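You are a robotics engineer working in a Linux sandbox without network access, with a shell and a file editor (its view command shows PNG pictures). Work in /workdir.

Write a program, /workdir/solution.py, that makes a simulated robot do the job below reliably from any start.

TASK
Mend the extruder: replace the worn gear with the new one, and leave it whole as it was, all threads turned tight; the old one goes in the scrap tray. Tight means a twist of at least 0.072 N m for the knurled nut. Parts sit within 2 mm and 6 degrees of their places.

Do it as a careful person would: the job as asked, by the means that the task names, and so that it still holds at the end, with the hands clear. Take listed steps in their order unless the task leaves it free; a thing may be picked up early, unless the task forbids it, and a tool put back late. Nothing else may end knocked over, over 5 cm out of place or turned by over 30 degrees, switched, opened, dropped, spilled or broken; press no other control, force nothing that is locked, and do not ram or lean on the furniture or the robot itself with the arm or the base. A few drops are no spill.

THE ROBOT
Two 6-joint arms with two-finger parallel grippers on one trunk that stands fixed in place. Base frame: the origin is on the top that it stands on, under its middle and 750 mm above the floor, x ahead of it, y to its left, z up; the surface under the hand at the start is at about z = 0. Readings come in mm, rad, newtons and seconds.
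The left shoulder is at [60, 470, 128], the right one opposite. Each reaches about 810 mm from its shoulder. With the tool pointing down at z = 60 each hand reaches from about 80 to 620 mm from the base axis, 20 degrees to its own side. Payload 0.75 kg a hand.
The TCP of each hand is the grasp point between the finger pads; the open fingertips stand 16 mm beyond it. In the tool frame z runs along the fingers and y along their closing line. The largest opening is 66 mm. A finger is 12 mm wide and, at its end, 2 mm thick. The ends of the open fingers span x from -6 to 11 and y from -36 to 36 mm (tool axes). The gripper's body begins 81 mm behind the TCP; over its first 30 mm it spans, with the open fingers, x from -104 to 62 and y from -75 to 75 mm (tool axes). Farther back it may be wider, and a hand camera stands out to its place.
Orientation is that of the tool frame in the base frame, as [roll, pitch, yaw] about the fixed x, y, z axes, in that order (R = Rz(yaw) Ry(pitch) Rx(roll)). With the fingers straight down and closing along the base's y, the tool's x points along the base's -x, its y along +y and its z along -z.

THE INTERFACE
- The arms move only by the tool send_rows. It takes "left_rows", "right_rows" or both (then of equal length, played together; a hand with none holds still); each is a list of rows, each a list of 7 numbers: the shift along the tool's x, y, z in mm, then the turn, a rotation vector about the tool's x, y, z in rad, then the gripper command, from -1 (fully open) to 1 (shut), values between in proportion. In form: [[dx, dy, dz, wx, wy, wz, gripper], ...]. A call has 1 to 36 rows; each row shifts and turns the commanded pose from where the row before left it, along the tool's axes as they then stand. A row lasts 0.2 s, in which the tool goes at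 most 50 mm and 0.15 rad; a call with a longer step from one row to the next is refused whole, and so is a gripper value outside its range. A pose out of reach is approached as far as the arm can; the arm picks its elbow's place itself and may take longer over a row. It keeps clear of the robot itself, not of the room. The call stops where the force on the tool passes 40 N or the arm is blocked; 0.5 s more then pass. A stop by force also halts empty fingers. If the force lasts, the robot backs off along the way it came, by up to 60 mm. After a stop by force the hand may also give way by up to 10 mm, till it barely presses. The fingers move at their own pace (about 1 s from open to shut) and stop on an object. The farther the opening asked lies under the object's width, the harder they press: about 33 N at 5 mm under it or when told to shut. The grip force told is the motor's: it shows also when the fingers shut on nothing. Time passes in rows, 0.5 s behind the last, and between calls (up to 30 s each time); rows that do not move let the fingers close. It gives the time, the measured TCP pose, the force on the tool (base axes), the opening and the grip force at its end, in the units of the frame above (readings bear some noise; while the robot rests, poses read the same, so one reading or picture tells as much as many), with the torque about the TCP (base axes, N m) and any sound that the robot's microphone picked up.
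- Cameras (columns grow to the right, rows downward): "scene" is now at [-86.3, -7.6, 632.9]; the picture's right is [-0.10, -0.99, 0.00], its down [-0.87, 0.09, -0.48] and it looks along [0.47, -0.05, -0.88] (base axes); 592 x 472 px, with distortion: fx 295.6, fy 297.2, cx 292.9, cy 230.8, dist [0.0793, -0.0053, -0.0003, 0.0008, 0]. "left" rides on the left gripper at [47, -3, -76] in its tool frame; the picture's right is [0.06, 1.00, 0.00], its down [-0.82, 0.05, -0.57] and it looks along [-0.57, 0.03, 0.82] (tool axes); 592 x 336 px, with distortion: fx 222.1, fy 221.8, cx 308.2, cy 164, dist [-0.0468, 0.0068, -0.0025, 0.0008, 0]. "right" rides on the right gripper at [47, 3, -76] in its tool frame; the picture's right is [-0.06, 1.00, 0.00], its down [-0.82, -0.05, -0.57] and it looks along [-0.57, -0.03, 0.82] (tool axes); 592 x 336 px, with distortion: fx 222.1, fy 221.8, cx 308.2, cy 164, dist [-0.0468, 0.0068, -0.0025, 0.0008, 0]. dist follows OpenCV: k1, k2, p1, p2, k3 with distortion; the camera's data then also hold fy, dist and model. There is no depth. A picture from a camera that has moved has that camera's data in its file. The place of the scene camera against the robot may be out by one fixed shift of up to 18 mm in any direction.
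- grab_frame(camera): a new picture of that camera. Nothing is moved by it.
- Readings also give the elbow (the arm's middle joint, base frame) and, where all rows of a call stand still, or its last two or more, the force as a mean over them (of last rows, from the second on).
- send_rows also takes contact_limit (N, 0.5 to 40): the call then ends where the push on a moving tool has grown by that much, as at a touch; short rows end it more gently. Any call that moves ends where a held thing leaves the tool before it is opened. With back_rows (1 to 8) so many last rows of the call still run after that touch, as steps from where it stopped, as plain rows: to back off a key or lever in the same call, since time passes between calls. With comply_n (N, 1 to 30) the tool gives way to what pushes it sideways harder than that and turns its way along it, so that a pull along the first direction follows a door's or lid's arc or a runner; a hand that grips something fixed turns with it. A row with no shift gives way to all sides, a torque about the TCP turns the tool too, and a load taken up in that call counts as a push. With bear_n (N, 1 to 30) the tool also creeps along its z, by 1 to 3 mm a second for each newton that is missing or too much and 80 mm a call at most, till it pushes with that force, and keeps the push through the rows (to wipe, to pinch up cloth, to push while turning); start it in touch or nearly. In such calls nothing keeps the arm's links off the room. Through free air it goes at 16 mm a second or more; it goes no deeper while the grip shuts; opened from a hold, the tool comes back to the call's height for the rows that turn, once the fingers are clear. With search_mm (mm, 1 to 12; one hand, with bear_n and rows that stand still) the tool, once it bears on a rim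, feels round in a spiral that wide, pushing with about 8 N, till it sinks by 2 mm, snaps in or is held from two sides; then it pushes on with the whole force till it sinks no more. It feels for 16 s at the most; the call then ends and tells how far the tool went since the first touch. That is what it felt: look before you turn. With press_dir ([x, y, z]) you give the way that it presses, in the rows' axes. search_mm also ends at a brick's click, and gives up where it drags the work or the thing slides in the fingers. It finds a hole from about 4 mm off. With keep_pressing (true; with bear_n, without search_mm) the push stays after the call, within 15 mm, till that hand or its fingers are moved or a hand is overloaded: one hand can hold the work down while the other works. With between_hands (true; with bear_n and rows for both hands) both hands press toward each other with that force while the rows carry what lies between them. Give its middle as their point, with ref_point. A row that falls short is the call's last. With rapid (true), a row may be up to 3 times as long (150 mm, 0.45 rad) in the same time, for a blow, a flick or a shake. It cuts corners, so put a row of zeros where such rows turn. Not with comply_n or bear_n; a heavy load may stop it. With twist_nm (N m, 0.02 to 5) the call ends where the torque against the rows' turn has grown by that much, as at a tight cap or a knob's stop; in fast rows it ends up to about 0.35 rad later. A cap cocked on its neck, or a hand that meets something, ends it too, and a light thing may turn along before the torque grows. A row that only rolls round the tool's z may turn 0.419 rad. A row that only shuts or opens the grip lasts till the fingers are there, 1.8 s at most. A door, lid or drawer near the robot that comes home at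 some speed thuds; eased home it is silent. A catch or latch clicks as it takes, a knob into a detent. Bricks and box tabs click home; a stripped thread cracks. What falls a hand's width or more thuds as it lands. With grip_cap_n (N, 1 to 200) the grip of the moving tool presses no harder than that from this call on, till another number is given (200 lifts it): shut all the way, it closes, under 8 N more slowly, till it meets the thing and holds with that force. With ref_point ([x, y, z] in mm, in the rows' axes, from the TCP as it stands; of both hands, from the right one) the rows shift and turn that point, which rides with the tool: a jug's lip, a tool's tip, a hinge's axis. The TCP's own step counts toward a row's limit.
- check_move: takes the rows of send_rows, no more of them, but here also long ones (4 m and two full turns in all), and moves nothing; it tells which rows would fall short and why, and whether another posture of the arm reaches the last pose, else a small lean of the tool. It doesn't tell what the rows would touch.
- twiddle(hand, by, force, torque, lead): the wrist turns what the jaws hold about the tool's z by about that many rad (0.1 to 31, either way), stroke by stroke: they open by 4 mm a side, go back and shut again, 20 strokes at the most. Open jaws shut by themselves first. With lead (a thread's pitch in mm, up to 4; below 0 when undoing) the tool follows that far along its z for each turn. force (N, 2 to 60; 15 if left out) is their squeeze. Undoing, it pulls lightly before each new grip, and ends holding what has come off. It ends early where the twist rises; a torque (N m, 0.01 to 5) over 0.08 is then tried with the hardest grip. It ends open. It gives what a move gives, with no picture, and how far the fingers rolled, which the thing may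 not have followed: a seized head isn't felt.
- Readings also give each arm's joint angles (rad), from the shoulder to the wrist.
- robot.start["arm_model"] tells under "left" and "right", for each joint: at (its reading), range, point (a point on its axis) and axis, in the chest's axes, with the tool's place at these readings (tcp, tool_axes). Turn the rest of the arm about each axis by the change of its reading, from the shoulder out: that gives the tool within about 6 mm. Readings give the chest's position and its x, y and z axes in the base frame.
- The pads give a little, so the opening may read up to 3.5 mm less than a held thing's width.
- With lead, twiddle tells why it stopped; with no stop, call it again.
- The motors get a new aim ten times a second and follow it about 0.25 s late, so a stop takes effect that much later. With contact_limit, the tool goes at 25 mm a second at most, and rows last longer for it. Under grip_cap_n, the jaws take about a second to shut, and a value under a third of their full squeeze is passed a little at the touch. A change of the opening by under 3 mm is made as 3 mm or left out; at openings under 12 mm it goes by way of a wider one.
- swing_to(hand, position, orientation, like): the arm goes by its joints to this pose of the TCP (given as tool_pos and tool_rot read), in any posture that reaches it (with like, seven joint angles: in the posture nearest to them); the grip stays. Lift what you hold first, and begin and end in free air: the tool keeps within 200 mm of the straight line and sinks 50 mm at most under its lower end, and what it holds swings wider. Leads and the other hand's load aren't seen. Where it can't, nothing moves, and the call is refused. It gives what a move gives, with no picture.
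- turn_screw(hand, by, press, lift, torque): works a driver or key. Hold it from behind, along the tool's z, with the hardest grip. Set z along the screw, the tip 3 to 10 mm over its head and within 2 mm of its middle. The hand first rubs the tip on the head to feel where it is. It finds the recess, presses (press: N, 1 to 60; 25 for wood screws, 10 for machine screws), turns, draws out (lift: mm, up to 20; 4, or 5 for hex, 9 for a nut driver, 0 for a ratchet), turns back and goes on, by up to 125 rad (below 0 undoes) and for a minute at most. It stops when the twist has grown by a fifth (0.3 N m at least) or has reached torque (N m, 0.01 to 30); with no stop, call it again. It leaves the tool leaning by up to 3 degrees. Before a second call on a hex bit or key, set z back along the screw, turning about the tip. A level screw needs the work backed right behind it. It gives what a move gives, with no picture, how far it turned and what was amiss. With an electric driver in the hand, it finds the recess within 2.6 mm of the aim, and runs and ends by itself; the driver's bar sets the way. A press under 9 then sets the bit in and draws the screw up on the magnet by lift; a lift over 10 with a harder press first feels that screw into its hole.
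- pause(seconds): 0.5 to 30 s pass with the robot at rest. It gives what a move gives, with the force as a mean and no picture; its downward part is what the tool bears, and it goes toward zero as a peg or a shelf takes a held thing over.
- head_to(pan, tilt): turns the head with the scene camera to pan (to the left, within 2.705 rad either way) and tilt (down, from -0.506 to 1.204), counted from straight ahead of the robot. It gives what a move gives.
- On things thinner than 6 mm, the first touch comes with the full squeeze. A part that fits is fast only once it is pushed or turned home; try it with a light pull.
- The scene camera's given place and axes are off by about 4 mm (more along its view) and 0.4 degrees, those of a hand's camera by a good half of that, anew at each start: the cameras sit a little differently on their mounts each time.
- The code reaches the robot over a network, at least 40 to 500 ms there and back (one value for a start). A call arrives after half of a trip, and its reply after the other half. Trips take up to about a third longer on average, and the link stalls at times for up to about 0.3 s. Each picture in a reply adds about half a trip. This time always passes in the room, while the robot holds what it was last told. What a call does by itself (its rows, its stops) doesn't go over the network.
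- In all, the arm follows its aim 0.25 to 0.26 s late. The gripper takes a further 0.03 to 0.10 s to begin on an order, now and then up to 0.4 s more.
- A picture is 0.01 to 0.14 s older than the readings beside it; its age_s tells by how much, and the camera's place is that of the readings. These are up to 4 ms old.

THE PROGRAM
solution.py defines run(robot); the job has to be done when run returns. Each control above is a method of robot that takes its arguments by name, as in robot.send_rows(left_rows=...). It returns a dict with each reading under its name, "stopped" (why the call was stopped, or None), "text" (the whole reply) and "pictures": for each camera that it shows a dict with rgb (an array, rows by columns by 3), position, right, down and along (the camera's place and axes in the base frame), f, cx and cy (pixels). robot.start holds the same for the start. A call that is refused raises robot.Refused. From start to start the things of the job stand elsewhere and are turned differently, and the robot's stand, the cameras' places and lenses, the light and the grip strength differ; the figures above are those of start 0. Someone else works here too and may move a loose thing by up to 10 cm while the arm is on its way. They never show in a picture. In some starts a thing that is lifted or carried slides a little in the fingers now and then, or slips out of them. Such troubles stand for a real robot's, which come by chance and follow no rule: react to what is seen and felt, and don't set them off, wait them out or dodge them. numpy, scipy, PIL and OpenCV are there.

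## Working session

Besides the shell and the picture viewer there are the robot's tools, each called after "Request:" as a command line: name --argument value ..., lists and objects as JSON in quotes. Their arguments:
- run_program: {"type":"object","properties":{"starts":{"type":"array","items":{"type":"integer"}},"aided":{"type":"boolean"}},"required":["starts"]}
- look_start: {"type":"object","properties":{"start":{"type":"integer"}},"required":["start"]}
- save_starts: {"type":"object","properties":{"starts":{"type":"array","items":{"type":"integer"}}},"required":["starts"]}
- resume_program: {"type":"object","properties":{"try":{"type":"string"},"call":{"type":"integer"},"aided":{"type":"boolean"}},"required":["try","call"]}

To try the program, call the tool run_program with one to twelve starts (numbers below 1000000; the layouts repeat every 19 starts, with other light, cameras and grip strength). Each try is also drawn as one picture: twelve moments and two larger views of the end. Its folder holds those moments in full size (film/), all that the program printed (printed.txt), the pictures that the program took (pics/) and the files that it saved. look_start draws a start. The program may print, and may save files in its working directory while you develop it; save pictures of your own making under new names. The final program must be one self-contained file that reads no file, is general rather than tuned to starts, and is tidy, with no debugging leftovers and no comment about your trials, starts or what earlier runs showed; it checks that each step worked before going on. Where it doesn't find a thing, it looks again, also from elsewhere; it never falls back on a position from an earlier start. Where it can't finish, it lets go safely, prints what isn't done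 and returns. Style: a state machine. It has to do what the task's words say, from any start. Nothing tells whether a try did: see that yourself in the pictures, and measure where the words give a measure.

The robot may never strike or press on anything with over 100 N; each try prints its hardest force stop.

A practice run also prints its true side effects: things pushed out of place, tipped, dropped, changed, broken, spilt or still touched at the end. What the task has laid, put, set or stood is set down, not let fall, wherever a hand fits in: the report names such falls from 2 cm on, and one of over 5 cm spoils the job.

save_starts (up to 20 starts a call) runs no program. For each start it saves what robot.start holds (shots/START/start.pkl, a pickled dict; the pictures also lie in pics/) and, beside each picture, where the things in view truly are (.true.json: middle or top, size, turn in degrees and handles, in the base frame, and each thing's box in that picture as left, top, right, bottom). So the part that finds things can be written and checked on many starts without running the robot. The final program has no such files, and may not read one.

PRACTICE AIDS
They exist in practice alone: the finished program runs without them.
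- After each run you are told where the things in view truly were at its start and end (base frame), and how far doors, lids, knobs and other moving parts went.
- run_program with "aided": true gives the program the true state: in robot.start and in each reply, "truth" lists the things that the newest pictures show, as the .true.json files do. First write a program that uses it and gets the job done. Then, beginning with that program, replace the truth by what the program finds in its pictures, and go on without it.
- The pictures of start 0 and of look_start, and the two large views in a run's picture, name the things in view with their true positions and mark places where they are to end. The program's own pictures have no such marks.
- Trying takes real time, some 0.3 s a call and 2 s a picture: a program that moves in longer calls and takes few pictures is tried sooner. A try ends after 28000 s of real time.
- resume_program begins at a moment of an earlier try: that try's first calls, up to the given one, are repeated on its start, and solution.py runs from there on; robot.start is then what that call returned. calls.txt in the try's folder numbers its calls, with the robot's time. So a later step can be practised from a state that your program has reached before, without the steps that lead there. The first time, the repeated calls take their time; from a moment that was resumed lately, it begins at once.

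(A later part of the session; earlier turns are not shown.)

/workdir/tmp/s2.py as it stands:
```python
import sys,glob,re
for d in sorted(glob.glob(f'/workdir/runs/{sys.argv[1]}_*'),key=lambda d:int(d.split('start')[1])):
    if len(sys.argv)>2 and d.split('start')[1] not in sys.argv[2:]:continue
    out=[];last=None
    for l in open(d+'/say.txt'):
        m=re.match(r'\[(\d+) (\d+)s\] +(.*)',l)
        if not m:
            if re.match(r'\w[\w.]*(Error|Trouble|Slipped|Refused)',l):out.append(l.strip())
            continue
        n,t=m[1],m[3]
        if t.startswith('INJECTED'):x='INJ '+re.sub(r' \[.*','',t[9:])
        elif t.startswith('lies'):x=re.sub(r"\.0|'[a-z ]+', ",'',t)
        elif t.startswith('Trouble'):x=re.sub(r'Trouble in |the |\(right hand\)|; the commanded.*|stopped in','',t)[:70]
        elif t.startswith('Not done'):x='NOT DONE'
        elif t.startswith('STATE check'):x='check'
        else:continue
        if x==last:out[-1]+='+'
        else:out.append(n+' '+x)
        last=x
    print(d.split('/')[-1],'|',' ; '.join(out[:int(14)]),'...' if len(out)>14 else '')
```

```bash
cd /workdir/tmp; python s2.py 044 2>&1 | cut -c1-260 | head -150
```

```text
044_start77 | 178 INJ drop knurled nut ; 180 lies [([180, -204, 89], -53, 0), ([211, -187, 90], 125, 88)] ; 181 take_off_nut: knurled nut has slipped out ; 600 INJ drop new gear ; 602 lies [([233, -237, 9], -131, 90)] ; 603 fit_gear: new gear has slipped out ;
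044_start78 | 283 INJ drop knurled nut ; 285 lies [([139, -36, 9], -108, 90), ([51, -171, 7], -141, 0)] ; 286 take_off_nut: knurled nut has slipped out ; 615 INJ drop cover ; 617 lies [([172, -220, 120], 179, 1)] ; 618 fit_cover: cover has slipped out ; 973 ch
044_start80 | 384 INJ drop worn gear ; 386 lies [([142, -133, 9], 37, 90)] ; 387 take_off_gear: worn gear has slipped out ; 446 take_off_gear: fingers shut to 0.0 mm, not 18 mm ; 735 scrap_gear: worn gear may have rolled ; 1126 INJ drop knurled nut ; 1128 lies
044_start81 | 437 INJ drop new gear ; 439 lies [([215, -159, 21], -113, 0)] ; 440 fit_gear: new gear has slipped out ; 641 INJ ('fool', 'fit_nut', 1, 'frame', -30, 60, 20) ; 658 fit_nut: extruder is not where it was ; 973 check 
044_start82 | 178 INJ drop knurled nut ; 180 lies [([96, -138, 89], -139, 0), ([94, -181, 94], -92, 0)] ; 181 take_off_nut: knurled nut has slipped out ; 497 INJ drop worn gear ; 499 lies [([139, 75, 9], 9, 90)] ; 500 scrap_gear: worn gear has slipped out ; 10
044_start83 | 268 INJ drop knurled nut ; 270 lies [([118, -332, 9], 13, 90), ([39, -250, 7], -9, 0)] ; 271 take_off_nut: knurled nut has slipped out ; 583 INJ drop new gear ; 585 lies [([153, 61, 9], -142, 90)] ; 586 fit_gear: new gear has slipped out ; 1180 c
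044_start84 | 366 INJ drop worn gear ; 368 lies [([275, -26, 9], 140, 0)] ; 369 take_off_gear: worn gear has slipped out ; 427 scrap_gear: left hand does not get to its place+ ; 687 INJ drop cover ; 689 lies [([134, -170, 13], -38, 157)] ; 690 fit_cover: cover
044_start85 | 567 INJ drop new gear ; 569 lies [([151, -50, 18], -94, 0)] ; 570 fit_gear: new gear has slipped out ; 878 INJ drop knurled nut ; 880 lies [([78, -142, 89], -74, 180), ([91, -157, 89], -11, 0)] ; 881 fit_nut: knurled nut has slipped out ; 1078 re
044_start86 | 305 INJ drop cover ; 307 lies [([160, -144, 5], -159, 0)] ; 308 take_off_cover: cover has slipped out ; 482 INJ drop worn gear ; 484 lies [([211, 228, 13], -137, 0)] ; 485 scrap_gear: worn gear has slipped out ; 915 check 
044_start87 | 158 INJ drop knurled nut ; 160 lies [([128, -175, 89], -64, 0), ([35, -190, 9], -175, 90)] ; 161 take_off_nut: knurled nut has slipped out ; 595 INJ drop new gear ; 597 lies [([155, -82, 9], -104, 90)] ; 598 fit_gear: new gear has slipped out ; 9
044_start88 | 395 INJ drop worn gear ; 397 lies [([210, -145, 9], 173, 90)] ; 398 take_off_gear: worn gear has slipped out ; 462 scrap_gear: worn gear may have rolled ; 688 INJ drop knurled nut ; 690 lies [([82, -247, 7], -80, 0), ([124, -131, 7], -109, 0)] ; 
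```

```bash
cd /workdir; wc -l src/*.py; cat src/a_head.py; sed -n 1,420p src/e_job.py
```

```text
   89 src/a_head.py
  138 src/b_shapes.py
  295 src/c_view.py
  455 src/d_arm.py
 1050 src/e_job.py
 2027 total
"""Mends the extruder: the worn gear is swapped for the new one and goes in the scrap tray.

The job is a state machine (class Job). Each state looks, acts, checks the outcome and names
the next state. Things are found by fitting small solid models to the edges in a picture.
Lengths are in mm, angles in rad, and a pose is a 4 x 4 matrix in the base frame.
"""
from collections import Counter
from contextlib import suppress

import cv2
import numpy as np
from scipy.optimize import least_squares
from scipy.spatial import ConvexHull
from scipy.spatial.transform import Rotation


class Trouble(Exception):
    """A step did not work out; the state that it belongs to may be tried again."""


class Slipped(Trouble):
    """The part has left the fingers."""


# ---------------------------------------------------------------- poses

def turn(vector):
    return Rotation.from_rotvec(vector).as_matrix()


def rotvec(R):
    return Rotation.from_matrix(R).as_rotvec()


def pose(R=np.eye(3), p=(0, 0, 0)):
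    T = np.eye(4)
    T[:3, :3], T[:3, 3] = R, p
    return T


def upright(p, yaw=0.0):
    return pose(turn([0, 0, yaw]), p)


def shift(x=0.0, y=0.0, z=0.0):
    return pose(p=(x, y, z))


def inv(T):
    return pose(T[:3, :3].T, -T[:3, :3].T @ T[:3, 3])


def app(T, points):
    return np.asarray(points) @ T[:3, :3].T + T[:3, 3]


def yaw_of(T):
    return np.arctan2(-T[0, 1], T[1, 1])


def wrap(angle):
    return (angle + np.pi) % (2 * np.pi) - np.pi


def unit(vectors):
    return vectors / np.maximum(np.linalg.norm(vectors, axis=-1, keepdims=True), 1e-9)


def apart(a, b):
    """Distance of two points on the bench."""
    return float(np.hypot(a[0] - b[0], a[1] - b[1]))


def nudged(T, x, centre):
    """T turned by x[:3] about its own point centre, and shifted by x[3:] along its own axes."""
    R = turn(x[:3])
    return T @ pose(R, x[3:] + centre - R @ centre)


def robust_fit(residuals, x, weights, spread, reach):
    """Gauss-Newton steps on six pose numbers; spread is their prior, reach the search range in px."""
    for _ in range(3):
        r = residuals(x)
        J = np.array([(residuals(x + d) - r) / d.sum() for d in np.diag([1e-4] * 3 + [1e-2] * 3)]).T
        w = weights / (1 + (5 * r / reach) ** 2) / (reach / 3) ** 2
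        x = x - np.linalg.solve(J.T @ (w[:, None] * J) + np.diag(spread ** -2.0), J.T @ (w * r) + x / spread ** 2)
    return x


# ---------------------------------------------------------------- the job

GOOD_FIT, FAIR_FIT = 0.65, 0.55                             # shares of a model's edges that the picture bears out
LIKE_ENOUGH = 0.8                                           # the likeness at which a small part counts as seen
HOLD_SPREAD = np.array([0.004, 0.04, 0.004, 3, 0.4, 2])     # how a part may lie in the fingers, in the tool's axes
SEAT_SPREAD = np.array([0.003, 0.003, 0.003, 0.2, 0.2, 3])  # and how on its shaft or studs
POST_GRIP = 66                                              # the height at which the left hand holds a post
POST_LEAN = np.radians(70)
STROKE_GAP = 28
DRAG = 0.12                                                 # how far the extruder turns along with the tightening
SEATED_TWIST, TIGHT_TWISTS = 0.05, (0.12, 0.1)              # N m; the stop comes some 0.02 before the nut has them
MOST_VISITS, MOST_TROUBLES = 30, 8                          # in any one state


class Part:
    """A part that comes off. Its frame is under its middle; the TCP takes it grip above that."""

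    def __init__(self, name, shape, width, grip, seat, tip, yaws):
        self.name, self.shape, self.width, self.grip = name, shape, width, grip
        self.seat, self.tip = np.array(seat), tip       # its place on the extruder, and the top of what it goes over
        self.yaws = yaws                                # headings, in the extruder's frame, in which the fingers fit
        self.middle = np.array([0, 0, shape()[0].z1 / 2])
        self.is_round, self.must_stand = width < 20, True
        self.mounted = self.tight = self.is_upset = False
        self.lift = 0.0                                 # how far it is above its seat while mounted
        self.pose = None                                # how it lies while loose
        self.place = None                               # where it was last, while it is missing

    def mount(self, lift):
        self.mounted, self.is_upset, self.lift = True, False, lift if lift > 1.5 else 0.0

    def lose(self, place, is_upset=True):
        self.mounted, self.tight, self.pose, self.place = False, False, None, place
        self.is_upset |= is_upset

    def stances(self, p):
        """The poses in which it can stand at p; once it is upset, also those in which it can lie there."""
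        yaws = [turn([0, 0, a]) for a in np.arange(12) * np.pi / 12]
        turns = [np.eye(3)] if self.is_round else yaws
        if self.is_round and self.is_upset:
            turns += [turn([np.pi, 0, 0])] + [R @ R @ turn([0, np.pi / 2, 0]) for R in yaws]
        return [pose(R, p + (self.middle if R[2, 2] ** 2 > 0.5 else [0, 0, self.width / 2]) - R @ self.middle)
                for R in turns]

    def corners(self):
        return np.vstack([solid.corners for solid in self.shape()])

    def is_tipped(self):
        return bool(self.pose[2, 2] < 0.99)

    def floor(self, T):
        """The height of what it rests on in the pose T."""
        return app(T, self.corners())[:, 2].min()

    def is_taken_low(self, T):
        """True if the fingers, in the tool pose T, take it from right down on what it rests on."""
        return T[2, 2] > -0.99 or self.is_tipped() or not self.is_round

    def grips(self):
        """The tool poses that take it as it lies, each with the width that the fingers meet."""
        R, middle = self.pose[:3, :3], app(self.pose, self.middle)
        height = middle[2] - self.floor(self.pose)
        if abs(R[2, 2]) > 0.7:
            lines = [(R @ [np.cos(a), np.sin(a), 0], self.width) for a in (ALL_ROUND if self.is_round else self.yaws)]
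        else:
            lines = [(sign * line, width) for sign in (1, -1)
                     for line, width in ((np.cross(R[:, 2], [0, 0, 1]), self.width), (R[:, 2], 2 * self.middle[2]))]
        for line, width in lines:
            y = unit(line * [1, 1, 0])
            x = np.cross([0, 0, 1], y)
            for lean, aside in [(lean, 0) for lean in LEANS] + [(0, -6), (0, 6)] * self.is_tipped():
                axes = np.c_[x, y, np.cross(x, y)] @ turn([0, -lean, 0])
                inside = [2, 0, self.grip - self.middle[2]]
                if self.is_taken_low(axes):
                    inside = [3.6 + aside, 0, 16 - (height - 5 * abs(np.sin(lean))) / np.cos(lean)]
                yield pose(axes, middle - axes @ inside), width

    def righting(self, hold):
        """The lean of the hand with which the held part is put down, and how far from upright that leaves it."""
        tilt = np.arctan2(-hold[0, 2], -hold[2, 2]) if abs(hold[1, 2]) < 0.7 else np.pi / 2
        lean = np.clip(tilt, LEANS[0], LEANS[-1])
        helps = abs(tilt - lean) < 0.2 or self.must_stand and abs(abs(tilt) - np.pi / 2) > 0.3
        return helps * lean, tilt - helps * lean


class Job:
    def __init__(self, robot):
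        self.robot = robot
        self.mishaps = (Trouble, robot.Refused, cv2.error, np.linalg.LinAlgError)
        self.right, self.left = self.arms = Arm(robot, 'right'), Arm(robot, 'left')
        self.right.other, self.left.other = self.left, self.right
        between_posts = np.radians([45, 225, 33, 57, 213, 237])
        self.nuts = [Part('knurled nut', nut_shape, 18, 21, [*stud, NUT_SEAT], STUD_TIP, ALL_ROUND) for stud in STUDS]
        self.cover = Part('cover', cover_shape, 42, 17.7, [0, 0, COVER_SEAT], STUD_TIP, np.arange(4) * np.pi / 2)
        self.worn = Part('worn gear', worn_gear_shape, 18, 25.5, [0, 0, GEAR_SEAT], SHAFT_TIP, between_posts)
        self.new = Part('new gear', new_gear_shape, 18, 25.5, [0, 0, GEAR_SEAT], SHAFT_TIP, between_posts)
        self.parts = [*self.nuts, self.cover, self.worn, self.new]
        for part in self.parts[:4]:
            part.mounted = True
        self.worn.must_stand = False
        self.frame = self.scrap = self.holding = self.first_view = None
        self.first_yaw = 0.0
        self.scene_error = np.zeros(3)
        self.checked = False
        self.changes, self.dead_ends, self.failed_grips = [], [], []
        self.visits, self.troubles = Counter(), Counter()

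    # ---- what is where

    def missing(self):
        return [part for part in self.parts
                if not part.mounted and part.pose is None and all(arm.part is not part for arm in self.arms)]

    def loose(self):
        return [part for part in self.parts if part.pose is not None]

    def awkward(self):
        """The loose parts that have tipped over, or lie on or next to the extruder."""
        return [part for part in self.loose()
                if part.must_stand and part.is_tipped() or apart(part.pose[:3, 3], self.frame[:3, 3]) < 80]

    def topmost(self):
        """The mounted parts that nothing covers."""
        layers = self.nuts, [self.cover], [self.worn, self.new]
        return next(filter(None, ([part for part in layer if part.mounted] for layer in layers)), [])

    def pose_of(self, part):
        return self.frame @ shift(*part.seat) @ shift(z=part.lift) if part.mounted else part.pose

    def is_scrapped(self):
        gear = self.worn
        return gear.pose is not None and np.abs(app(inv(self.scrap) @ gear.pose, gear.middle)[:2]).max() < 40

    def roomy_side(self):
        """A point on the bench, well away from the extruder, where a hand can lean."""
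        return np.array([160, self.frame[1, 3] + 150])

    # ---- looking

    def scene(self):
        picture = self.robot.grab_frame(camera='scene')['pictures']['scene']
        axes = turn(rotvec(np.array([picture['right'], picture['down'], picture['along']]).T))
        view = View(picture, pose(axes, picture['position'] - self.scene_error))
        for arm in self.arms:
            arm.hide_in(view)
        return view

    def bench_view(self):
        """The scene with the hands stood back and the extruder left out."""
        self.stand_both_back()
        view = self.scene()
        for solid in self.extruder_shape(*self.parts):
            view.hide(solid.corners * [1.1, 1.1, 1], self.frame)
        return view

    def extruder_shape(self, *others):
        solids = body_shape()
        for part in self.parts:
            if part.mounted or part in others:
                solids += part.shape(*(part.seat + [0, 0, part.lift]))
        return solids

    def extruder_shapes(self):
        """How the extruder may look: a missing cover may have fallen back on it."""
        return [self.extruder_shape()] + [self.extruder_shape(self.cover)] * (self.cover in self.missing())

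    def set_frame(self, T):
        top = app(T, [0, 0, 80])
        self.frame = upright(top - [0, 0, 80], yaw_of(T))
        self.right.posts['extruder'] = self.left.posts['extruder'] = (top, 40, 112)

    def overviews(self):
        """Pictures of the bench from ever new places: the scene camera's, then the hands' from high up."""
        self.stand_both_back()
        yield self.scene(), LEVEL
        for arm in self.arms:
            p = np.array([LANE, 230 * arm.sign, 230])
            for aside in (0, 2, -2):
                arm.travel(hand(p, arm.bearing(p) + aside))
                yield arm.look(), FREE
            self.stand_back(arm)

    def find_large(self, name, shapes, z, smallest, largest):
        """The rough pose of a thing that shows a red patch of this size at height z."""
        for view, spread in self.overviews():
            fits = [view.find(shape, [upright(p, yaw) for yaw in np.arange(36) * np.pi / 18], 25, spread)
                    for p in view.patches('red', z, smallest, largest) for shape in shapes]
            T, share = max(fits, key=lambda fit: fit[1], default=(None, 0))
            if share > FAIR_FIT:
                return upright([*T[:2, 3], 0], yaw_of(T))
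        raise Trouble(f'the {name} is nowhere to be seen')

    def survey(self, arm, shape, guess, height):
        """Looks at a thing from many sides, which sets the arm's offsets and its camera's place. Returns its pose."""
        top, T, views, sightings = np.array([0, 0, height]), guess, [], []
        low, span = arm.sweep(app(guess, top + [0, 0, 60]), 13)
        for share, ahead, aside, up in ((0.5, -20, 0, 85), (0.5, 0, 0, 55), (0.25, -10, 35, 60), (0, 0, 0, 55),
                                        (0.25, -10, -35, 60), (0.5, -45, 0, 65), (0.75, 0, 20, 55), (1, -10, 0, 55)):
            heading = low + share * span
            p = app(T, top) + turn([0, 0, heading]) @ [ahead, aside, up + max(70 - height, 0)]
            target = max((hand(p - [back, 0, 0], heading) for back in (0, 15, 30, 45)),
                         key=lambda target: min(arm.room(target), 10))
            if views and arm.room(target) < 10:
                continue
            arm.travel(target)
            arm.droop += 0.7 * (arm.q - arm.aim)
            views.append(arm.look())
            seen, fit = views[-1].find(shape, [T], 15, FREE) if sightings else (T, 0)
            if fit < GOOD_FIT:
                seen, fit = views[-1].find(shape, [T @ upright([0, 0, 0], a) for a in np.arange(-3, 4) * 0.1], 70, FREE)
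            if fit > GOOD_FIT:
                T = seen
                sightings.append((views[-1], seen))
        if len(sightings) < 5:
            raise Trouble(f'the {arm.side} hand gets too few good views')
        arm.balance = np.median([view.balance for view in views], 0)
        arm.fit_eye(views)
        return arm.fit_offsets(sightings, top, yaw_of(guess))

    def measure_hold(self, arm, view):
        """Sees how the part lies in the fingers, and hides it from other fits in this view."""
        tool, shape = arm.tool(), arm.part.shape()
        T, share = view.fit(shape, tool @ arm.hold, HOLD_SPREAD, tool[:3, :3])
        if share < GOOD_FIT:
            slides = [nudged(np.eye(4), np.array([0, pitch, 0, x, 0, z]), PAD) @ arm.hold
                      for pitch in (0, -0.15, 0.15) for x in (0, -4, 4) for z in (0, 4, 8)]
            fits = [view.fit(shape, tool @ hold, HOLD_SPREAD, tool[:3, :3]) for hold in slides]
            T, share = max([(T, share + 0.15), *fits], key=lambda fit: fit[1])
        if share > FAIR_FIT:
            arm.hold = inv(tool) @ T
        view.hide(arm.part.corners() * [1.1, 1.1, 1], tool @ arm.hold)

    def glance(self):
        """Looks at the extruder from where the right hand is. Returns the view, or None if it does not show."""
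        arm, shapes = self.right, self.extruder_shapes()
        view = arm.look()
        if arm.part:
            self.measure_hold(arm, view)
        if self.holding:
            view.hide(BOTH_FINGERS, self.at_post(self.frame, *self.holding))
        guess = upright([*self.frame[:2, 3], 0], yaw_of(self.frame))
        fits = [view.fit(shape, guess, LEVEL) for shape in shapes]
        fits += [view.find(shape, [guess], 12, LEVEL) for shape in shapes]
        if max(share for _, share in fits) < GOOD_FIT:
            guesses = [guess @ upright([0, 0, 0], a) for a in np.arange(-6, 7) * 0.1]
            fits += [view.find(shape, guesses, 25, LEVEL) for shape in shapes]
        T, share = max(fits, key=lambda fit: fit[1])
        if share < FAIR_FIT:
            return None
        self.set_frame(T)
        return view

    def inspect(self, over):
        """Looks at the extruder from the tool pose over(), which depends on where the extruder stands."""
        for _ in range(3):
            before = self.frame
            self.right.travel(over())
            view = self.glance()
            if view is None:
                raise Trouble('the extruder is not where it was')
            if apart(self.frame[:3, 3], before[:3, 3]) < 5:
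                return view
        raise Trouble('the extruder does not stay put')

    def lift_seen(self, part):
        """Looks for the part on its shaft or studs, from up to three sides: how far above its seat, or None."""
        over = [*part.seat[:2], max(part.seat[2], COVER_SEAT) + 55]
        shape, spread, least = part.shape(), SEAT_SPREAD, GOOD_FIT
        if part is self.new:
            shape, spread, least = NEW_GEAR_FACE, SEAT_SPREAD + [0, 0, 0, 0.5, 0.5, 0], FAIR_FIT
        low, span = self.right.sweep(app(self.frame, over), 14)
        for heading in (low + span / 2, low, low + span):
            view = self.inspect(lambda: hand(app(self.frame, over), heading) @ shift(x=8))
            seat = self.frame @ shift(*part.seat)
            T, share = max((view.fit(shape, seat @ shift(z=lift), spread)
                            for lift in np.arange(0, part.tip - part.seat[2] - 3, 2.5)), key=lambda fit: fit[1])
            x, y, lift = app(inv(seat), T[:3, 3])
            if share > least and np.hypot(x, y) < 2 and lift > -2.5:
                return lift
        return None

    def sight_tray(self):
        """Looks at the scrap tray from above with the left hand."""
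        arm = self.left
        arm.travel(arm.facing(app(self.scrap, [0, 0, 90])))
        T, share = arm.look().find(SCRAP_SHAPE, [self.scrap], 15, STANDING)
        self.scrap = T if share > FAIR_FIT else None
        if self.scrap is None:
            raise Trouble('the scrap tray is not where it was')

    def viewpoint(self, arm, p, z, former=()):
        """The tool pose at height z that shows p best, from another side than the former views. None if none does."""
        shape, choices = self.extruder_shape(), []
        for heading in ALL_ROUND:
            for back in range(0, 161, 20):
                T = hand([*p[:2], z], heading) @ shift(x=back)
                T[2, 3] = max(z, CRUISE) if apart(T[:3, 3], self.frame[:3, 3]) < 80 else z
                if arm.reaches(T[:3, 3]) and arm.room(T) > 15:
                    eye, aim = app(inv(self.frame), [(T @ arm.eye)[:3, 3], p])
                    is_hidden = first_hits(shape, eye, (aim - eye)[None])[1][0] < 0.95
                    turns = [abs(wrap(heading - yaw_of(view.camera @ inv(arm.eye)))) for view in former]
                    choices.append((arm.merit(T) - back + 40 * min([1.5, *turns]) - 100 * is_hidden, T))
                    break
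        return max(choices, key=lambda choice: choice[0], default=(0, None))[1]

    def look_closely(self, arm, p, former=()):
        """A view of a loose part whose middle is at p."""
        T = self.viewpoint(arm, p, p[2] + 50, former)
        if T is None:
            raise Trouble(f'the {arm.side} hand has no room for a look')
        arm.travel(T)
        return arm.look()

    def spot(self, arm, part):
        """Looks at a loose part from close by, and notes its pose."""
        misses = []
        for _ in range(4):
            p = app(part.pose, part.middle)
            view = self.look_closely(arm, p, misses)
            T = surest([view], part.shape(), [(part.pose, 6, LIKE_ENOUGH - 0.2), (part.pose, 25, LIKE_ENOUGH - 0.08)])
            if T is not None:
                part.pose = T
                if apart(app(T, part.middle), p) < 6:
                    return
            elif misses:
                break
            else:
                misses.append(view)
        part.lose(p, False)
        raise Trouble(f'the {part.name} is not where it was')

    def likely_places(self, part):
        """Where a part may be: on the spares tray, at a change, where it was, where its colour is, anywhere."""
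        def nearest(places):
            return sorted(places, key=lambda p: apart(p, self.frame[:3, 3] if part.place is None else part.place))

        view = self.bench_view()
        self.changes = view.changes(self.first_view)
        changed = nearest(filter(self.is_unclaimed, self.changes))
        blobs = view.match(part.shape()[:1], upright([120, 0, 0]), 400, 150)
        coloured = list(filter(self.is_unclaimed, (app(T, part.middle) for merit, T in blobs if merit > 0.05)))
        round_extruder = nearest(app(self.frame, np.c_[box(-55, 55, -45, 45), np.full(4, 9)]))
        trays = view.patches('green', TRAY_FLOOR, 8000, 25000)
        first = trays if part.place is None else [*changed[:4], part.place, *round_extruder]
        return [*first, *coloured[:8], *changed, *nearest(bench_grid(100).reshape(-1, 3) + [50, 20, 9])]

    def has_changed(self, p):
        return any(apart(p, there) < 20 for there in self.changes)

    def is_unclaimed(self, p):
        """True if p is on the open bench or at a change, nothing known is there, and it was no dead end twice."""
        is_open = BENCH_FRONT < p[0] < BACK_ROW - 15 and abs(p[1]) < BENCH_SIDE and apart(p, MAST) > 55
        if not (is_open or self.has_changed(p)) or sum(apart(p, there) < 10 for there in self.dead_ends) > 1:
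            return False
        things = [(self.extruder_shape(), self.frame, 1)] + [(part.shape(), part.pose, 4) for part in self.loose()]
        return all(distance_to(shape, app(inv(T), [p])) > margin for shape, T, margin in things)

    def leads(self, view, part, near):
        """Where the part may stand, and how far off: on the extruder, at the place itself, where its colour shows."""
        def floor(p):
            is_on_foot = (np.abs(app(inv(self.frame), p)[:2]) < [45, 35]).all()
            return FOOT_TOP if is_on_foot else TRAY_FLOOR * view.is_on_tray(p, 0.8 * part.width)

        near = near * [1, 1, 0]
        if part.is_upset and apart(near, self.frame[:3, 3]) < 70:
            top = STUD_TIP if part is self.cover else NUT_SEAT if self.cover.mounted else PLATE_TOP
            yield app(self.frame, [0, 0, top]), 28
        if self.is_unclaimed(near + [0, 0, floor(near)] + part.middle):
            yield near + [0, 0, floor(near)], 25
        for merit, T in view.match(part.shape()[:1], upright(near), 100, 4):
            p = view.point_at(view.project(app(T, part.middle)), floor(T[:3, 3]) + part.middle[2])
            if merit > 0.15 and self.is_unclaimed(p):
                yield p - part.middle, 13

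    def recognise(self, views, part, leads):
        """The pose in which the part shows at one of the leads, however it lies. None if it does not."""
        for other in self.loose() + [other for other in self.topmost() if other.is_round]:
            for view in views:
                view.hide(other.corners() * [1.1, 1.1, 1], self.pose_of(other))
        least = LIKE_ENOUGH - 0.1 * (part.is_upset or len(views) > 1)
        guesses = [(T, radius, least - 0.08 * self.has_changed(p)) for p, radius in leads for T in part.stances(p)]
        return surest(views, part.shape(), guesses, self.is_unclaimed)

    def identify(self, part, T):
        """Looks from close by, if need be from several sides, whether the part is at about T, and how it lies."""
        p, views = app(T, part.middle), []
        arm = self.arm_for(p)
        for count in (3,) if part.is_upset else (1, 3):
            while len(views) < count:
                views.append(self.look_closely(arm, p, views))
            part.pose = self.recognise(views, part, [(np.r_[p[:2], part.floor(T)], 10)])
            if part.pose is not None:
                break
        if part is self.new and part.is_upset and part.pose is not None:
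            shape = part.shape()
            fits = [view.fit(shape, part.pose, STANDING)[0] for view in views]
            teeth, hub = (np.prod([view.roughness(T, 8.8, np.arange(4) + z) for view, T in zip(views, fits)])
                          for z in (2, 12))
            if hub > teeth:
                part.pose = nudged(part.pose, np.array([np.pi, 0, 0, 0, 0, 0]), part.middle)

    def free_places(self, part, near, arms):
        """Bare places for the part at which these arms have room, the ones close to near first."""
        grid, room, on_tray = (a[::4, ::4] for a in self.scene().free_room())
        grid[..., 2] = TRAY_FLOOR * on_tray
        usable = (room > part.width / 2 + 18) & (grid[..., 0] > 10 + 60 * part.is_upset)
        cost = np.linalg.norm(grid[..., :2] - near[:2], axis=2) - np.minimum(room, 50)
        cost += 100 * on_tray * (len(arms) == 1)
        others = [other.pose[:3, 3] for other in self.loose() if other is not part]
        places = [p for p in grid[usable][np.argsort(cost[usable])] if apart(p, self.frame[:3, 3]) > 85
                  and all(apart(p, other) > 60 for other in others) and all(arm.reaches(p) for arm in arms)]
        return (p for need in (25, 10) for p in places
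                if all(arm.room(arm.facing(p + [0, 0, part.grip])) > need for arm in arms))

    # ---- handling

    def at_seat(self, part, yaw, up=0.0):
        """The tool pose that holds the part so far above its seat."""
        return hand(app(self.frame, part.seat + [0, 0, part.grip + up]), yaw_of(self.frame) + yaw)
```

```bash
cd /workdir; sed -n 420,760p src/e_job.py
```

```text
    def best_yaw(self, part):
        return yaw_of(self.right.best([self.at_seat(part, yaw) for yaw in part.yaws])) - yaw_of(self.frame)

    def take(self, arm, part, T, width=None):
        """Shuts the fingers on the part, whose pose is T."""
        arm.shut(width or part.width)
        hold = inv(arm.tool()) @ T
        askew = np.arctan2(-hold[1, 0], hold[1, 1])
        hold = hold @ upright([0, 0, 0], askew if part.is_round else wrap(4 * askew) / 4)
        arm.part, arm.hold, part.pose = part, shift(y=-app(hold, part.middle)[1]) @ hold, None

    def choose_grip(self, arm, part, room_later):
        """The grip that keeps clear of other things, has room now and later, and helps to bring the part upright.

        Returns the tool's pose, the width that the fingers meet, and their opening.
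        """
        things = [(other.shape(), other.pose) for other in self.loose() if other is not part]
        things.append((self.extruder_shape(), self.frame))
        edges = np.vstack([app(T, solid.edges(np.array([99, 0, 0]))[0]) for shape, T in things for solid in shape])

        def clearance(T, hulls):
            corners = app(T, np.vstack([hull.corners for hull in hulls]))
            return min(distance_to(hulls, app(inv(T), edges)),
                       *(distance_to(shape, app(inv(where), corners)) for shape, where in things))

        grips = []
        for T, width in part.grips():
            ease = min(arm.ease(G, snug=True) for G in (T, T @ shift(z=-35)))
            if ease < 0:
                continue
            hold, ease = inv(T) @ part.pose, min(ease, 35, room_later(yaw_of(T) - yaw_of(part.pose)))
            merit = ease + 8 * min(ease - 10, 0) + 0.6 * np.clip(arm.room(T), -25, 25) - 2 * arm.winding(T)
            merit -= 60 * part.must_stand * abs(part.righting(hold)[1])
            merit -= (100 if part.is_tipped() else 800) * (1 + T[2, 2])
            merit -= 20 * abs(hold[1, 2]) + 3 * abs(app(hold, part.middle)[0] - 3)
            merit -= 80 * sum(apart(T[:3, 3], G[:3, 3]) < 15 and abs(T[:3, 1] @ G[:3, 1]) > 0.8
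                              for G in self.failed_grips)
            for play in (18, 7):
                free = clearance(shift(z=3) @ T, hand_hulls(width, width + play))
                grips.append((merit + play + 40 * min(free, 2.5), T, width, width + play))
        if not grips:
            raise Trouble(f'the hand cannot get at the {part.name}')
        return max(grips, key=lambda grip: grip[0])[1:]

    def pick_up(self, arm, part, room_later=lambda yaw: np.inf):
        arm.open(part.width + 18)
        self.spot(arm, part)
        target, width, gap = self.choose_grip(arm, part, room_later)
        try:
            arm.open(gap)
            arm.travel(target @ shift(z=-35))
            if part.is_tipped() or gap < part.width + 18:
                T = surest([arm.look()], part.shape(), [(part.pose, 4, LIKE_ENOUGH)])
                if T is not None:
                    target, part.pose = pose(p=app(T, part.middle) - app(part.pose, part.middle)) @ target, T
            above = shift(z=6 * part.is_taken_low(target)) @ target
            arm.settle(above @ shift(z=-14), min(1.5, (gap - width) / 10))
            arm.settle(above, 0.8, 4)
            if part.is_taken_low(target):
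                arm.glide(-9, 1.5)
                arm.relax()
            self.take(arm, part, part.pose, width)
        except Trouble:
            part.lose(app(part.pose, part.middle))
            self.failed_grips.append(target)
            if arm.gap < 5:
                self.dead_ends.append(part.place)
            raise
        arm.rise(target[2, 3] + 25)

    def fetch(self, arm, part, **options):
        """Gets a loose part into this hand; from beyond its reach the other hand brings it over."""
        if apart(part.pose[:3, 3], arm.shoulder) > REACH:
            self.stand_both_back()
            places = self.free_places(part, np.array([190, 0]), self.arms)
            self.pick_up(arm.other, part)
            self.put_down(arm.other, places)
            if part.pose is None:
                raise Trouble(f'the {part.name} may have rolled')
        self.stand_back(arm.other)
        self.pick_up(arm, part, **options)
        if part.must_stand and arm.hold[2, 2] > -0.95:
            raise Trouble(f'the {part.name} is not upright in the fingers')

    def put_down(self, arm, places):
        """Stands the held part on the first place with room. Held too far aslant, it is left to tip onto a face."""
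        part = arm.part

        def over(z, heading):
            lean, short = part.righting(arm.hold)
            T = hand([0, 0, 0], heading) @ pose(turn([0, -lean, 0]))
            return pose(p=p + part.middle + [0, 0, z + 4 * bool(short)] - app(T @ arm.hold, part.middle)) @ T

        def has_room(heading):
            T = over(0, heading)
            if arm.ease(T) < 10 or arm.slack(over(30, heading)) < 10:
                return False
            x, y, z = (T @ arm.hold)[:3, 2]
            next_grips = (leaning(p + part.middle, np.arctan2(y, x) + a, LEANS[k]) for a, k in ((0, 0), (np.pi, -1)))
            return z > 0.75 or not part.must_stand or any(arm.ease(G) > 20 for G in next_grips)

        for p in places:
            headings = list(filter(has_room, ALL_ROUND))
            if headings:
                break
        else:
            raise Trouble(f'there is no free place for the {part.name}')
        heading = max(headings, key=lambda heading: arm.merit(over(0, heading)))
        arm.travel(over(30, heading))
        self.measure_hold(arm, arm.look())
        arm.settle(over(6, heading), 1.5)
        if arm.glide(-24):
            raise Trouble(f'the {part.name} finds no ground')
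        arm.relax()
        T = arm.tool() @ arm.hold
        if T[2, 2] < 0.98 or part.is_upset:
            part.lose(p)
        else:
            part.pose = upright([*T[:2, 3], p[2]], yaw_of(T))
        arm.back_off(part.width + 16)

    def stand_back(self, arm):
        p = np.array([190, 340 * arm.sign, 200])
        if np.linalg.norm(arm.aimed()[:3, 3] - p) > 20:
            arm.travel(hand(p, arm.bearing(p)))

    def stand_both_back(self):
        for arm in self.arms:
            self.stand_back(arm)

    def arm_for(self, p):
        """The arm that is nearer to p. The other one stands back."""
        arm = min(self.arms, key=lambda arm: apart(p, arm.shoulder) - 50 * (arm is self.right))
        self.stand_back(arm.other)
        return arm

    def height(self):
        """How high the part in the right hand is on the extruder."""
        return app(inv(self.frame) @ self.right.tool() @ self.right.hold, [0, 0, 0])[2]

    def grasp(self, part, yaw, deeper=0):
        """Takes hold of a part on the extruder."""
        arm = self.right
        arm.open(part.width + (6 if deeper else 12))
        self.inspect(lambda: self.at_seat(part, yaw, 45))
        target = self.at_seat(part, yaw, part.lift) @ shift(x=-4 if deeper else -2)
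        arm.settle(shift(z=max(part.tip - part.seat[2], 14)) @ target, 1.2)
        arm.settle(target, 0.7, 5)
        if not arm.glide(-deeper, 1.5):
            arm.relax()
        self.take(arm, part, self.pose_of(part))

    def draw_off(self, part, limit=LIGHT):
        """Lifts the part in the fingers straight off the extruder. False if it does not follow a light pull."""
        arm = self.right
        if not (arm.glide(6, 1.5, limit) and arm.glide(part.tip + 3 - self.height(), 3, limit + 2)):
            arm.relax()
            return False
        part.mounted, part.lift = False, 0.0
        arm.rise(CRUISE)
        return True

    def slide_on(self, part, yaw):
        """Lowers the held part over its shaft or studs as far as it goes with a light push."""
        arm, entry = self.right, 3 if part in self.nuts else 6

        def over(z):
            return self.frame @ upright([*part.seat[:2], z], yaw) @ inv(arm.hold)

        self.inspect(lambda: over(STUD_TIP + 28))
        for miss in ((0, 0), (0, 0), (1, 0), (-1, 0), (0, 1), (0, -1)):
            arm.settle(over(part.tip + 7), 1.2)
            self.glance()
            arm.settle(over(part.tip + 2) @ shift(*miss), 0.4, 3)
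            arm.glide(-4 - entry, 1)
            if self.height() < part.tip - entry:
                break
            arm.relax()
        else:
            raise Trouble(f'the {part.name} does not go on')
        for force in (HARD, SOFT):
            arm.shut(part.width, force)
            if arm.glide(part.seat[2] - self.height() - 14, 2, LIGHT + 2):
                raise Trouble(f'the {part.name} finds no seat')
            if self.height() < part.seat[2] + THREAD_LENGTH + 1.5:
                break
            arm.relax()
        part.mount(self.height() - part.seat[2])

    def press(self, part, most):
        """Presses on the part with the fingertips astride the shaft, until it snaps in or the force is reached."""
        arm, yaw = self.right, self.best_yaw(self.new)

        def astride(up):
            return self.at_seat(part, yaw, up + 2 * part.middle[2] + 16 - part.grip) @ shift(x=-3.6)

        arm.open(10)
        self.inspect(lambda: astride(25))
        arm.settle(astride(max(13, part.lift + 8)), 0.6)
        arm.glide(-6, 3)
        arm.glide(-12 - part.lift)
        arm.aim = arm.q
        for force in range(10, 60, 3):
            if 'snap' in arm.sounds or arm.force[2] > most or (arm.aimed() - arm.tool())[2, 3] > 8:
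                break
            arm.load(np.array([0, 0, -force]))
        arm.back_off(10)

    def swivel(self, angle):
        """Turns the extruder on the bench by the cover in the fingers."""
        arm = self.right
        arm.relax()
        before = yaw_of(arm.tool())
        arm.roll(-angle, 0.06)
        self.set_frame(self.frame @ upright([0, 0, 0], wrap(yaw_of(arm.tool()) - before)))
        arm.relax()

    def swivel_room(self, yaw, angle):
        """The room that the hand has on the cover, at this heading in the extruder's frame, in a turn by angle."""
        arm, T = self.right, self.at_seat(self.cover, yaw)
        stops = 300 * (WRIST_RANGE - abs(arm.unwound(T) + angle - arm.bearing(T[:3, 3])))
        return min(stops, *(arm.room(self.at_seat(self.cover, yaw + a)) for a in np.linspace(0, angle, 5)))

    # ---- holding down

    @staticmethod
    def at_post(frame, stud, heading, back=-1.5, up=0.0, lean=POST_LEAN):
        """The left tool's pose with the fingertips round a post, or so far back and up from there."""
        return leaning(app(frame, [*stud, POST_GRIP + up]) - turn([0, 0, heading]) @ [back, 0, 0], heading, lean)

    def way_to_post(self, frame, stud, heading):
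        """The poses through which the left hand comes: over the bench, for a look, in front of the post, at it."""
        return [hand([170, 50, 170], heading), self.at_post(frame, stud, heading, 70, 65, np.radians(35)),
                self.at_post(frame, stud, heading, 45, 15), self.at_post(frame, stud, heading)]

    def plan_hold(self, turns):
        """The best of these turns of the extruder, with the post and the headings of the left and the right hand."""
        plans = []
        for angle in turns:
            frame = self.frame @ upright([0, 0, 0], angle)
            for stud in STUDS:
                inward = np.arctan2(-stud[1], -stud[0])
                yaws = inward + np.radians([12, 0, -12])
                rooms = [min(self.right.room(self.at_seat(self.worn, yaw + angle)), 25) - k
                         for k, yaw in enumerate(yaws)]
                for aslant in np.radians([-36, -30, -24, -18, -12, 12, 18, 24, 30, 36]):
                    heading = self.left.bearing(app(frame, [*stud, 0])) + aslant
                    skew = abs(wrap(heading - yaw_of(frame) - inward))
                    if skew < 0.4:
                        room = min(25, *(self.left.room(T) for T in self.way_to_post(frame, stud, heading)[1:]))
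                        merit = room + max(rooms) - 10 * abs(angle) - 5 * bool(angle) - 4 * abs(aslant) - 80 * skew ** 2
                        plans.append((merit, angle, stud, heading, yaws[int(np.argmax(rooms))]))
        if not plans:
            raise Trouble('the left hand cannot get at a post')
        return max(plans, key=lambda plan: plan[0])[1:]

    def hold_down(self, stud, heading):
        arm = self.left
        arm.open(20)
        entry, lookout, _, _ = self.way_to_post(self.frame, stud, heading)
        arm.travel(entry)
        self.holding = stud, heading
        arm.go(lookout)
        frame, share = arm.look().find(self.extruder_shape(), [self.frame], 30, FREE)
        if share < GOOD_FIT:
            raise Trouble('the left hand does not see the extruder')
        _, _, front, there = self.way_to_post(frame, stud, heading)
        arm.settle(front, 3, 20)
        arm.settle(self.at_post(frame, stud, heading, 14), 1.2)
        arm.settle(there, 1, 5)
        arm.open(12)
        if arm.glide(-34, 2):
            raise Trouble('the left hand finds no hold')
        arm.shut(8)
        self.keep_down()

    def keep_down(self):
        self.left.bear(turn([0, 0, self.holding[1]]) @ [2, 0, -22])

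    def release_post(self):
        self.left.back_off(20)
        self.left.go(hand([170, 50, 170], self.holding[1]))
        self.holding = None

    def pull_off(self, yaw):
        """Pulls the worn gear off its shaft: steadily, and if the pads slip first, with ever sharper tugs."""
        arm, gear = self.right, self.worn
        self.grasp(gear, yaw)
        arm.sounds = ''
        for _ in range(10):
            if not arm.glide(1, 1, 30) or 'pop' in arm.sounds or arm.force[2] > -LIGHT:
                break
        is_free = 'pop' in arm.sounds or arm.force[2] > -LIGHT
        arm.relax()
        if is_free and self.draw_off(gear, 2 * LIGHT if 'pop' in arm.sounds else LIGHT):
            return
        for length in (60, 110, 145):
            self.keep_down()
            self.grasp(gear, yaw, 6)
            try:
                arm.tug(length, 55)
            except Slipped:
                if 'pop' in arm.sounds:
                    raise
            else:
                gear.mounted = False
                return
        raise Trouble('the worn gear does not come off')

    # ---- nuts

    def stroke(self, nut, sense, force, longest=22, **options):
        """Turns the nut by one stroke of the wrist (sense 1 is clockwise), and keeps hold.

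        With the hardest grip the hand also bears down, so that the extruder does not turn along.
        Returns the angle, or None if the twist among the options ended the stroke.
        """
        arm = self.right
        low, span = arm.sweep(self.at_seat(nut, 0)[:3, 3], longest)
        start = low + span * (sense > 0)

        def grip(up=0.0):
            return self.at_seat(nut, start - yaw_of(self.frame), nut.lift + up)

        arm.open(STROKE_GAP)
        if apart(arm.aimed()[:3, 3], grip()[:3, 3]) < 5 and arm.aimed()[2, 3] < grip(6)[2, 3]:
            arm.rise(grip(3)[2, 3])
            arm.roll(arm.unwound(arm.aimed()) - start)
            self.inspect(lambda: grip(3))
        else:
            self.inspect(lambda: grip(28))
            arm.settle(grip(14), 1.2)
        arm.settle(grip(), 0.7, 5)
        arm.shut(nut.width, force)
        if force == HARD:
            arm.load(np.array([0, 0, -7]))
        is_stopped = arm.roll(sense * span, **options)
        if arm.push.any():
            arm.load(np.zeros(3))
        if is_stopped:
```

```bash
cd /workdir; sed -n 760,1050p src/e_job.py
```

```text
        if is_stopped:
            return None
        nut.lift = float(np.clip(nut.lift - sense * span * THREAD_PITCH / (2 * np.pi), 0, THREAD_LENGTH))
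        return span

    def holds_twist(self, nut):
        """Turns the seated nut on with the hardest grip. True if it has stood the twist twice."""
        for twist in TIGHT_TWISTS:
            if all(self.stroke(nut, 1, HARD, 6, pace=0.06, twist_nm=twist) is None for _ in range(2)):
                return True
        return False

    # ---- states

    def stand_clear(self):
        for arm in self.arms:
            T = arm.aimed()
            arm.go(hand([min(T[0, 3] - 50, 230), T[1, 3], max(T[2, 3], 200)], yaw_of(T)))
            self.stand_back(arm)

    def locate(self):
        self.set_frame(self.find_large('extruder', self.extruder_shapes(), 70, 500, 3500))
        self.first_view = self.first_view or self.bench_view()

    def measure(self):
        guess = self.frame
        self.stand_back(self.left)
        self.set_frame(self.survey(self.right, self.extruder_shape(), guess, 80))
        self.first_yaw = yaw_of(self.frame)
        self.scene_error += (guess - self.frame)[:3, 3] * [1, 1, 0]

    def measure_tray(self):
        guess = self.find_large('scrap tray', [SCRAP_SHAPE], 15, 5000, 14000)
        self.stand_back(self.right)
        self.scrap = self.survey(self.left, SCRAP_SHAPE, guess, 20)

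    def search(self):
        part = self.missing()[0]
        if part.place is not None and apart(part.place, self.frame[:3, 3]) < 50:
            self.stand_back(self.left)
            self.right.open(WIDEST)
            lift = self.lift_seen(part)
            if lift is not None:
                return part.mount(lift)
        for arm in self.arms:
            arm.open(WIDEST)
        for p in self.likely_places(part):
            arm = self.arm_for(p)
            lookout = self.viewpoint(arm, p, CRUISE)
            if lookout is None:
                continue
            arm.travel(lookout)
            view = arm.look()
            T = self.recognise([view], part, self.leads(view, part, p))
            if T is not None:
                self.identify(part, T)
                if part.pose is not None:
                    return
                self.dead_ends.append(app(T, part.middle))
                if part.place is None:
                    return part.lose(self.dead_ends[-1], False)
        self.dead_ends, part.is_upset = [], True
        raise Trouble(f'the {part.name} is nowhere to be seen')

    def rescue(self):
        """Stands a part that lies awkwardly on a free place, or brings it nearer to standing."""
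        part = self.awkward()[0]
        arm = self.arm_for(part.pose[:3, 3])
        self.stand_both_back()
        places = self.free_places(part, self.roomy_side(), [arm])
        self.pick_up(arm, part)
        self.put_down(arm, places)

    def put_away(self):
        for arm in self.arms:
            part = arm.part
            if part:
                part.is_upset = True
                self.stand_both_back()
                self.put_down(arm, self.free_places(part, self.roomy_side(), [arm]))

    def take_off_nut(self):
        arm, nut = self.right, next(nut for nut in self.nuts if nut.mounted)
        self.stand_both_back()
        places = self.free_places(nut, self.frame[:3, 3], [arm])
        turns = nut.lift / THREAD_PITCH
        while turns < 2 * THREAD_LENGTH / THREAD_PITCH:
            turns += self.stroke(nut, -1, SOFT if turns else HARD) / (2 * np.pi)
            if turns > THREAD_LENGTH / THREAD_PITCH + 0.5:
                arm.back_off(STROKE_GAP)
                self.grasp(nut, self.best_yaw(nut))
                if self.draw_off(nut):
                    return self.put_down(arm, places)
        raise Trouble('a nut does not come off')

    def take_off_cover(self):
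        self.stand_both_back()
        places = self.free_places(self.cover, self.frame[:3, 3], [self.right])
        angle = self.plan_hold(np.radians(np.arange(-90, 91, 7.5)))[0]
        self.grasp(self.cover, max(self.cover.yaws, key=lambda yaw: self.swivel_room(yaw, angle)))
        if angle:
            self.swivel(angle)
        if not self.draw_off(self.cover):
            raise Trouble('the cover does not come off')
        self.put_down(self.right, places)

    def take_off_gear(self):
        arm, gear = self.right, self.worn
        self.stand_back(self.left)
        self.inspect(lambda: self.at_seat(gear, self.best_yaw(gear), 55))
        self.stand_back(arm)
        places = self.free_places(gear, np.array([190, 0]), self.arms)
        _, stud, heading, yaw = self.plan_hold([0.0])
        self.hold_down(stud, heading)
        self.pull_off(yaw)
        self.release_post()
        self.stand_back(self.left)
        self.put_down(arm, places)

    def scrap_gear(self):
        self.fetch(self.left, self.worn)
        self.sight_tray()
        self.put_down(self.left, [app(self.scrap, [x, y, TRAY_FLOOR]) for x, y in ((0, 0), *square(15, 0))])

    def fit_gear(self):
        arm, gear = self.right, self.new
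        self.fetch(arm, gear)
        arm.sounds = ''
        self.slide_on(gear, self.best_yaw(gear) + yaw_of(hand([0, 0, 0], 0) @ arm.hold))
        arm.back_off(gear.width + 10)

    def press_gear(self):
        gear = self.new
        try:
            self.press(gear, 37)
        finally:
            if 'snap' in self.right.sounds:
                gear.lift, gear.tight = 0.0, True
        if not gear.tight:
            raise Trouble('the new gear does not click home')

    def fit_cover(self):
        arm, cover = self.right, self.cover
        angle = wrap(self.first_yaw + DRAG - yaw_of(self.frame))
        self.fetch(arm, cover, room_later=lambda yaw: self.swivel_room(yaw, angle))
        self.slide_on(cover, 0.0)
        if abs(angle) > 2 * DRAG:
            self.swivel(angle)
        arm.back_off(cover.width + 10)

    def press_cover(self):
        self.right.sounds = ''
        self.press(self.cover, 14)
        self.cover.lift = 0.0
        self.take_stock()

    def fit_nut(self):
        arm, nut = self.right, next(nut for nut in self.nuts if not nut.mounted)
        self.fetch(arm, nut)
        low, span = arm.sweep(self.at_seat(nut, 0)[:3, 3])
        self.slide_on(nut, low + span - yaw_of(self.frame) + yaw_of(hand([0, 0, 0], 0) @ arm.hold))
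        nut.lift = THREAD_LENGTH
        arm.roll(span, grip_cap_n=SOFT)
        arm.relax()
        arm.open(STROKE_GAP)

    def screw_down(self):
        nut = next(nut for nut in self.nuts if nut.mounted and not nut.tight)
        turns = 0
        while turns < 2 * THREAD_LENGTH / THREAD_PITCH:
            angle = self.stroke(nut, 1, SOFT if nut.lift > 1.5 else FIRM, twist_nm=SEATED_TWIST)
            turns += (angle or np.pi) / (2 * np.pi)
            if angle is None and self.holds_twist(nut):
                nut.lift, nut.tight = 0.0, True
                return self.right.back_off(STROKE_GAP)
        raise Trouble('a nut does not get tight')

    def take_stock(self):
        """Makes sure that the topmost parts are on the extruder, and sees how high they sit."""
        self.right.open(WIDEST)
        for part in self.topmost():
            if part is self.new and part.tight:
                continue
            lift = self.lift_seen(part)
            if lift is None:
                part.lose(app(self.frame, part.seat))
            elif lift > 2 or not part.tight:
                part.mount(lift)
                part.tight = False

    def check(self):
        self.take_stock()
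        self.stand_back(self.right)
        self.sight_tray()
        self.left.open(WIDEST)
        self.spot(self.left, self.worn)
        self.stand_back(self.left)
        self.checked = all(nut.tight for nut in self.nuts) and self.is_scrapped()

    def free_hands(self):
        """Lets go of all that is fast, and lifts both hands clear."""
        for arm in self.arms:
            part = arm.part
            if arm.has_lost_part():
                arm.part = None
                part.lose(arm.tool()[:3, 3])
            if arm is self.left and self.holding:
                self.release_post()
            elif arm.tool()[2, 3] < CRUISE and (not arm.part or part.mounted):
                arm.back_off(max(arm.gap + 8, STROKE_GAP) if arm.command == 1 else arm.gap)
            else:
                arm.relax()
                arm.travel(hand([*arm.aimed()[:2, 3], max(arm.aimed()[2, 3], CRUISE)], yaw_of(arm.aimed())))

    def recover(self):
        self.free_hands()
        if self.right.surveyed:
            self.stand_back(self.left)
            try:
                self.inspect(lambda: self.right.facing(app(self.frame, [0, 0, CRUISE + 25])))
            except Trouble:
                self.locate()
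            self.put_away()
            if not self.missing():
                self.stand_back(self.left)
                self.take_stock()
        else:
            self.frame = None

    def give_up(self):
        for action in (self.free_hands, self.put_away):
            with suppress(*self.mishaps):
                action()
        for arm in self.arms:
            if arm.part:
                with suppress(*self.mishaps):
                    arm.glide(-250, 3)
                with suppress(*self.mishaps):
                    arm.back_off(arm.gap + 12)
            with suppress(*self.mishaps):
                self.stand_back(arm)
        goals = {'the worn gear is not in the scrap tray': self.scrap is not None and self.is_scrapped(),
                 'the new gear is not home': self.new.tight,
                 'the cover is not back on': self.new.mounted and self.cover.mounted,
                 'the nuts are not both tight': all(nut.tight for nut in self.nuts),
                 'the last check is not passed': self.checked}
        print('Not done:', '; '.join(goal for goal, is_met in goals.items() if not is_met))

    # ---- the state machine

    def next_state(self):
        """The first step that is still to be done, or None."""
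        nuts_on = [nut for nut in self.nuts if nut.mounted]
        steps = ((self.locate, lambda: self.frame is None),
                 (self.measure, lambda: not self.right.surveyed),
                 (self.measure_tray, lambda: self.scrap is None),
                 (self.search, self.missing),
                 (self.rescue, self.awkward),
                 (self.take_off_nut, lambda: self.worn.mounted and nuts_on),
                 (self.take_off_cover, lambda: self.worn.mounted and self.cover.mounted),
                 (self.take_off_gear, lambda: self.worn.mounted),
                 (self.scrap_gear, lambda: not self.is_scrapped()),
                 (self.fit_gear, lambda: not self.new.mounted),
                 (self.press_gear, lambda: not self.new.tight),
                 (self.fit_cover, lambda: not self.cover.mounted),
                 (self.press_cover, lambda: self.cover.lift and not nuts_on),
                 (self.screw_down, lambda: any(not nut.tight for nut in nuts_on)),
                 (self.fit_nut, lambda: len(nuts_on) < len(self.nuts)),
                 (self.check, lambda: not self.checked))
        return next((state for state, is_due in steps if is_due()), None)

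    def step(self, state):
        """Runs a state. Returns the next one, or None when the job has ended."""
        name = state.__name__
        self.visits[name] += 1
        if self.visits[name] > MOST_VISITS or self.troubles[name] >= MOST_TROUBLES:
            return self.give_up()
        try:
            state()
        except self.mishaps as trouble:
            print(f'Trouble in {name}: {trouble}')
            self.troubles[name] += 1
            return self.recover
        return self.next_state()


def run(robot):
    job = Job(robot)
    state = job.stand_clear
    while state:
        state = job.step(state)
```

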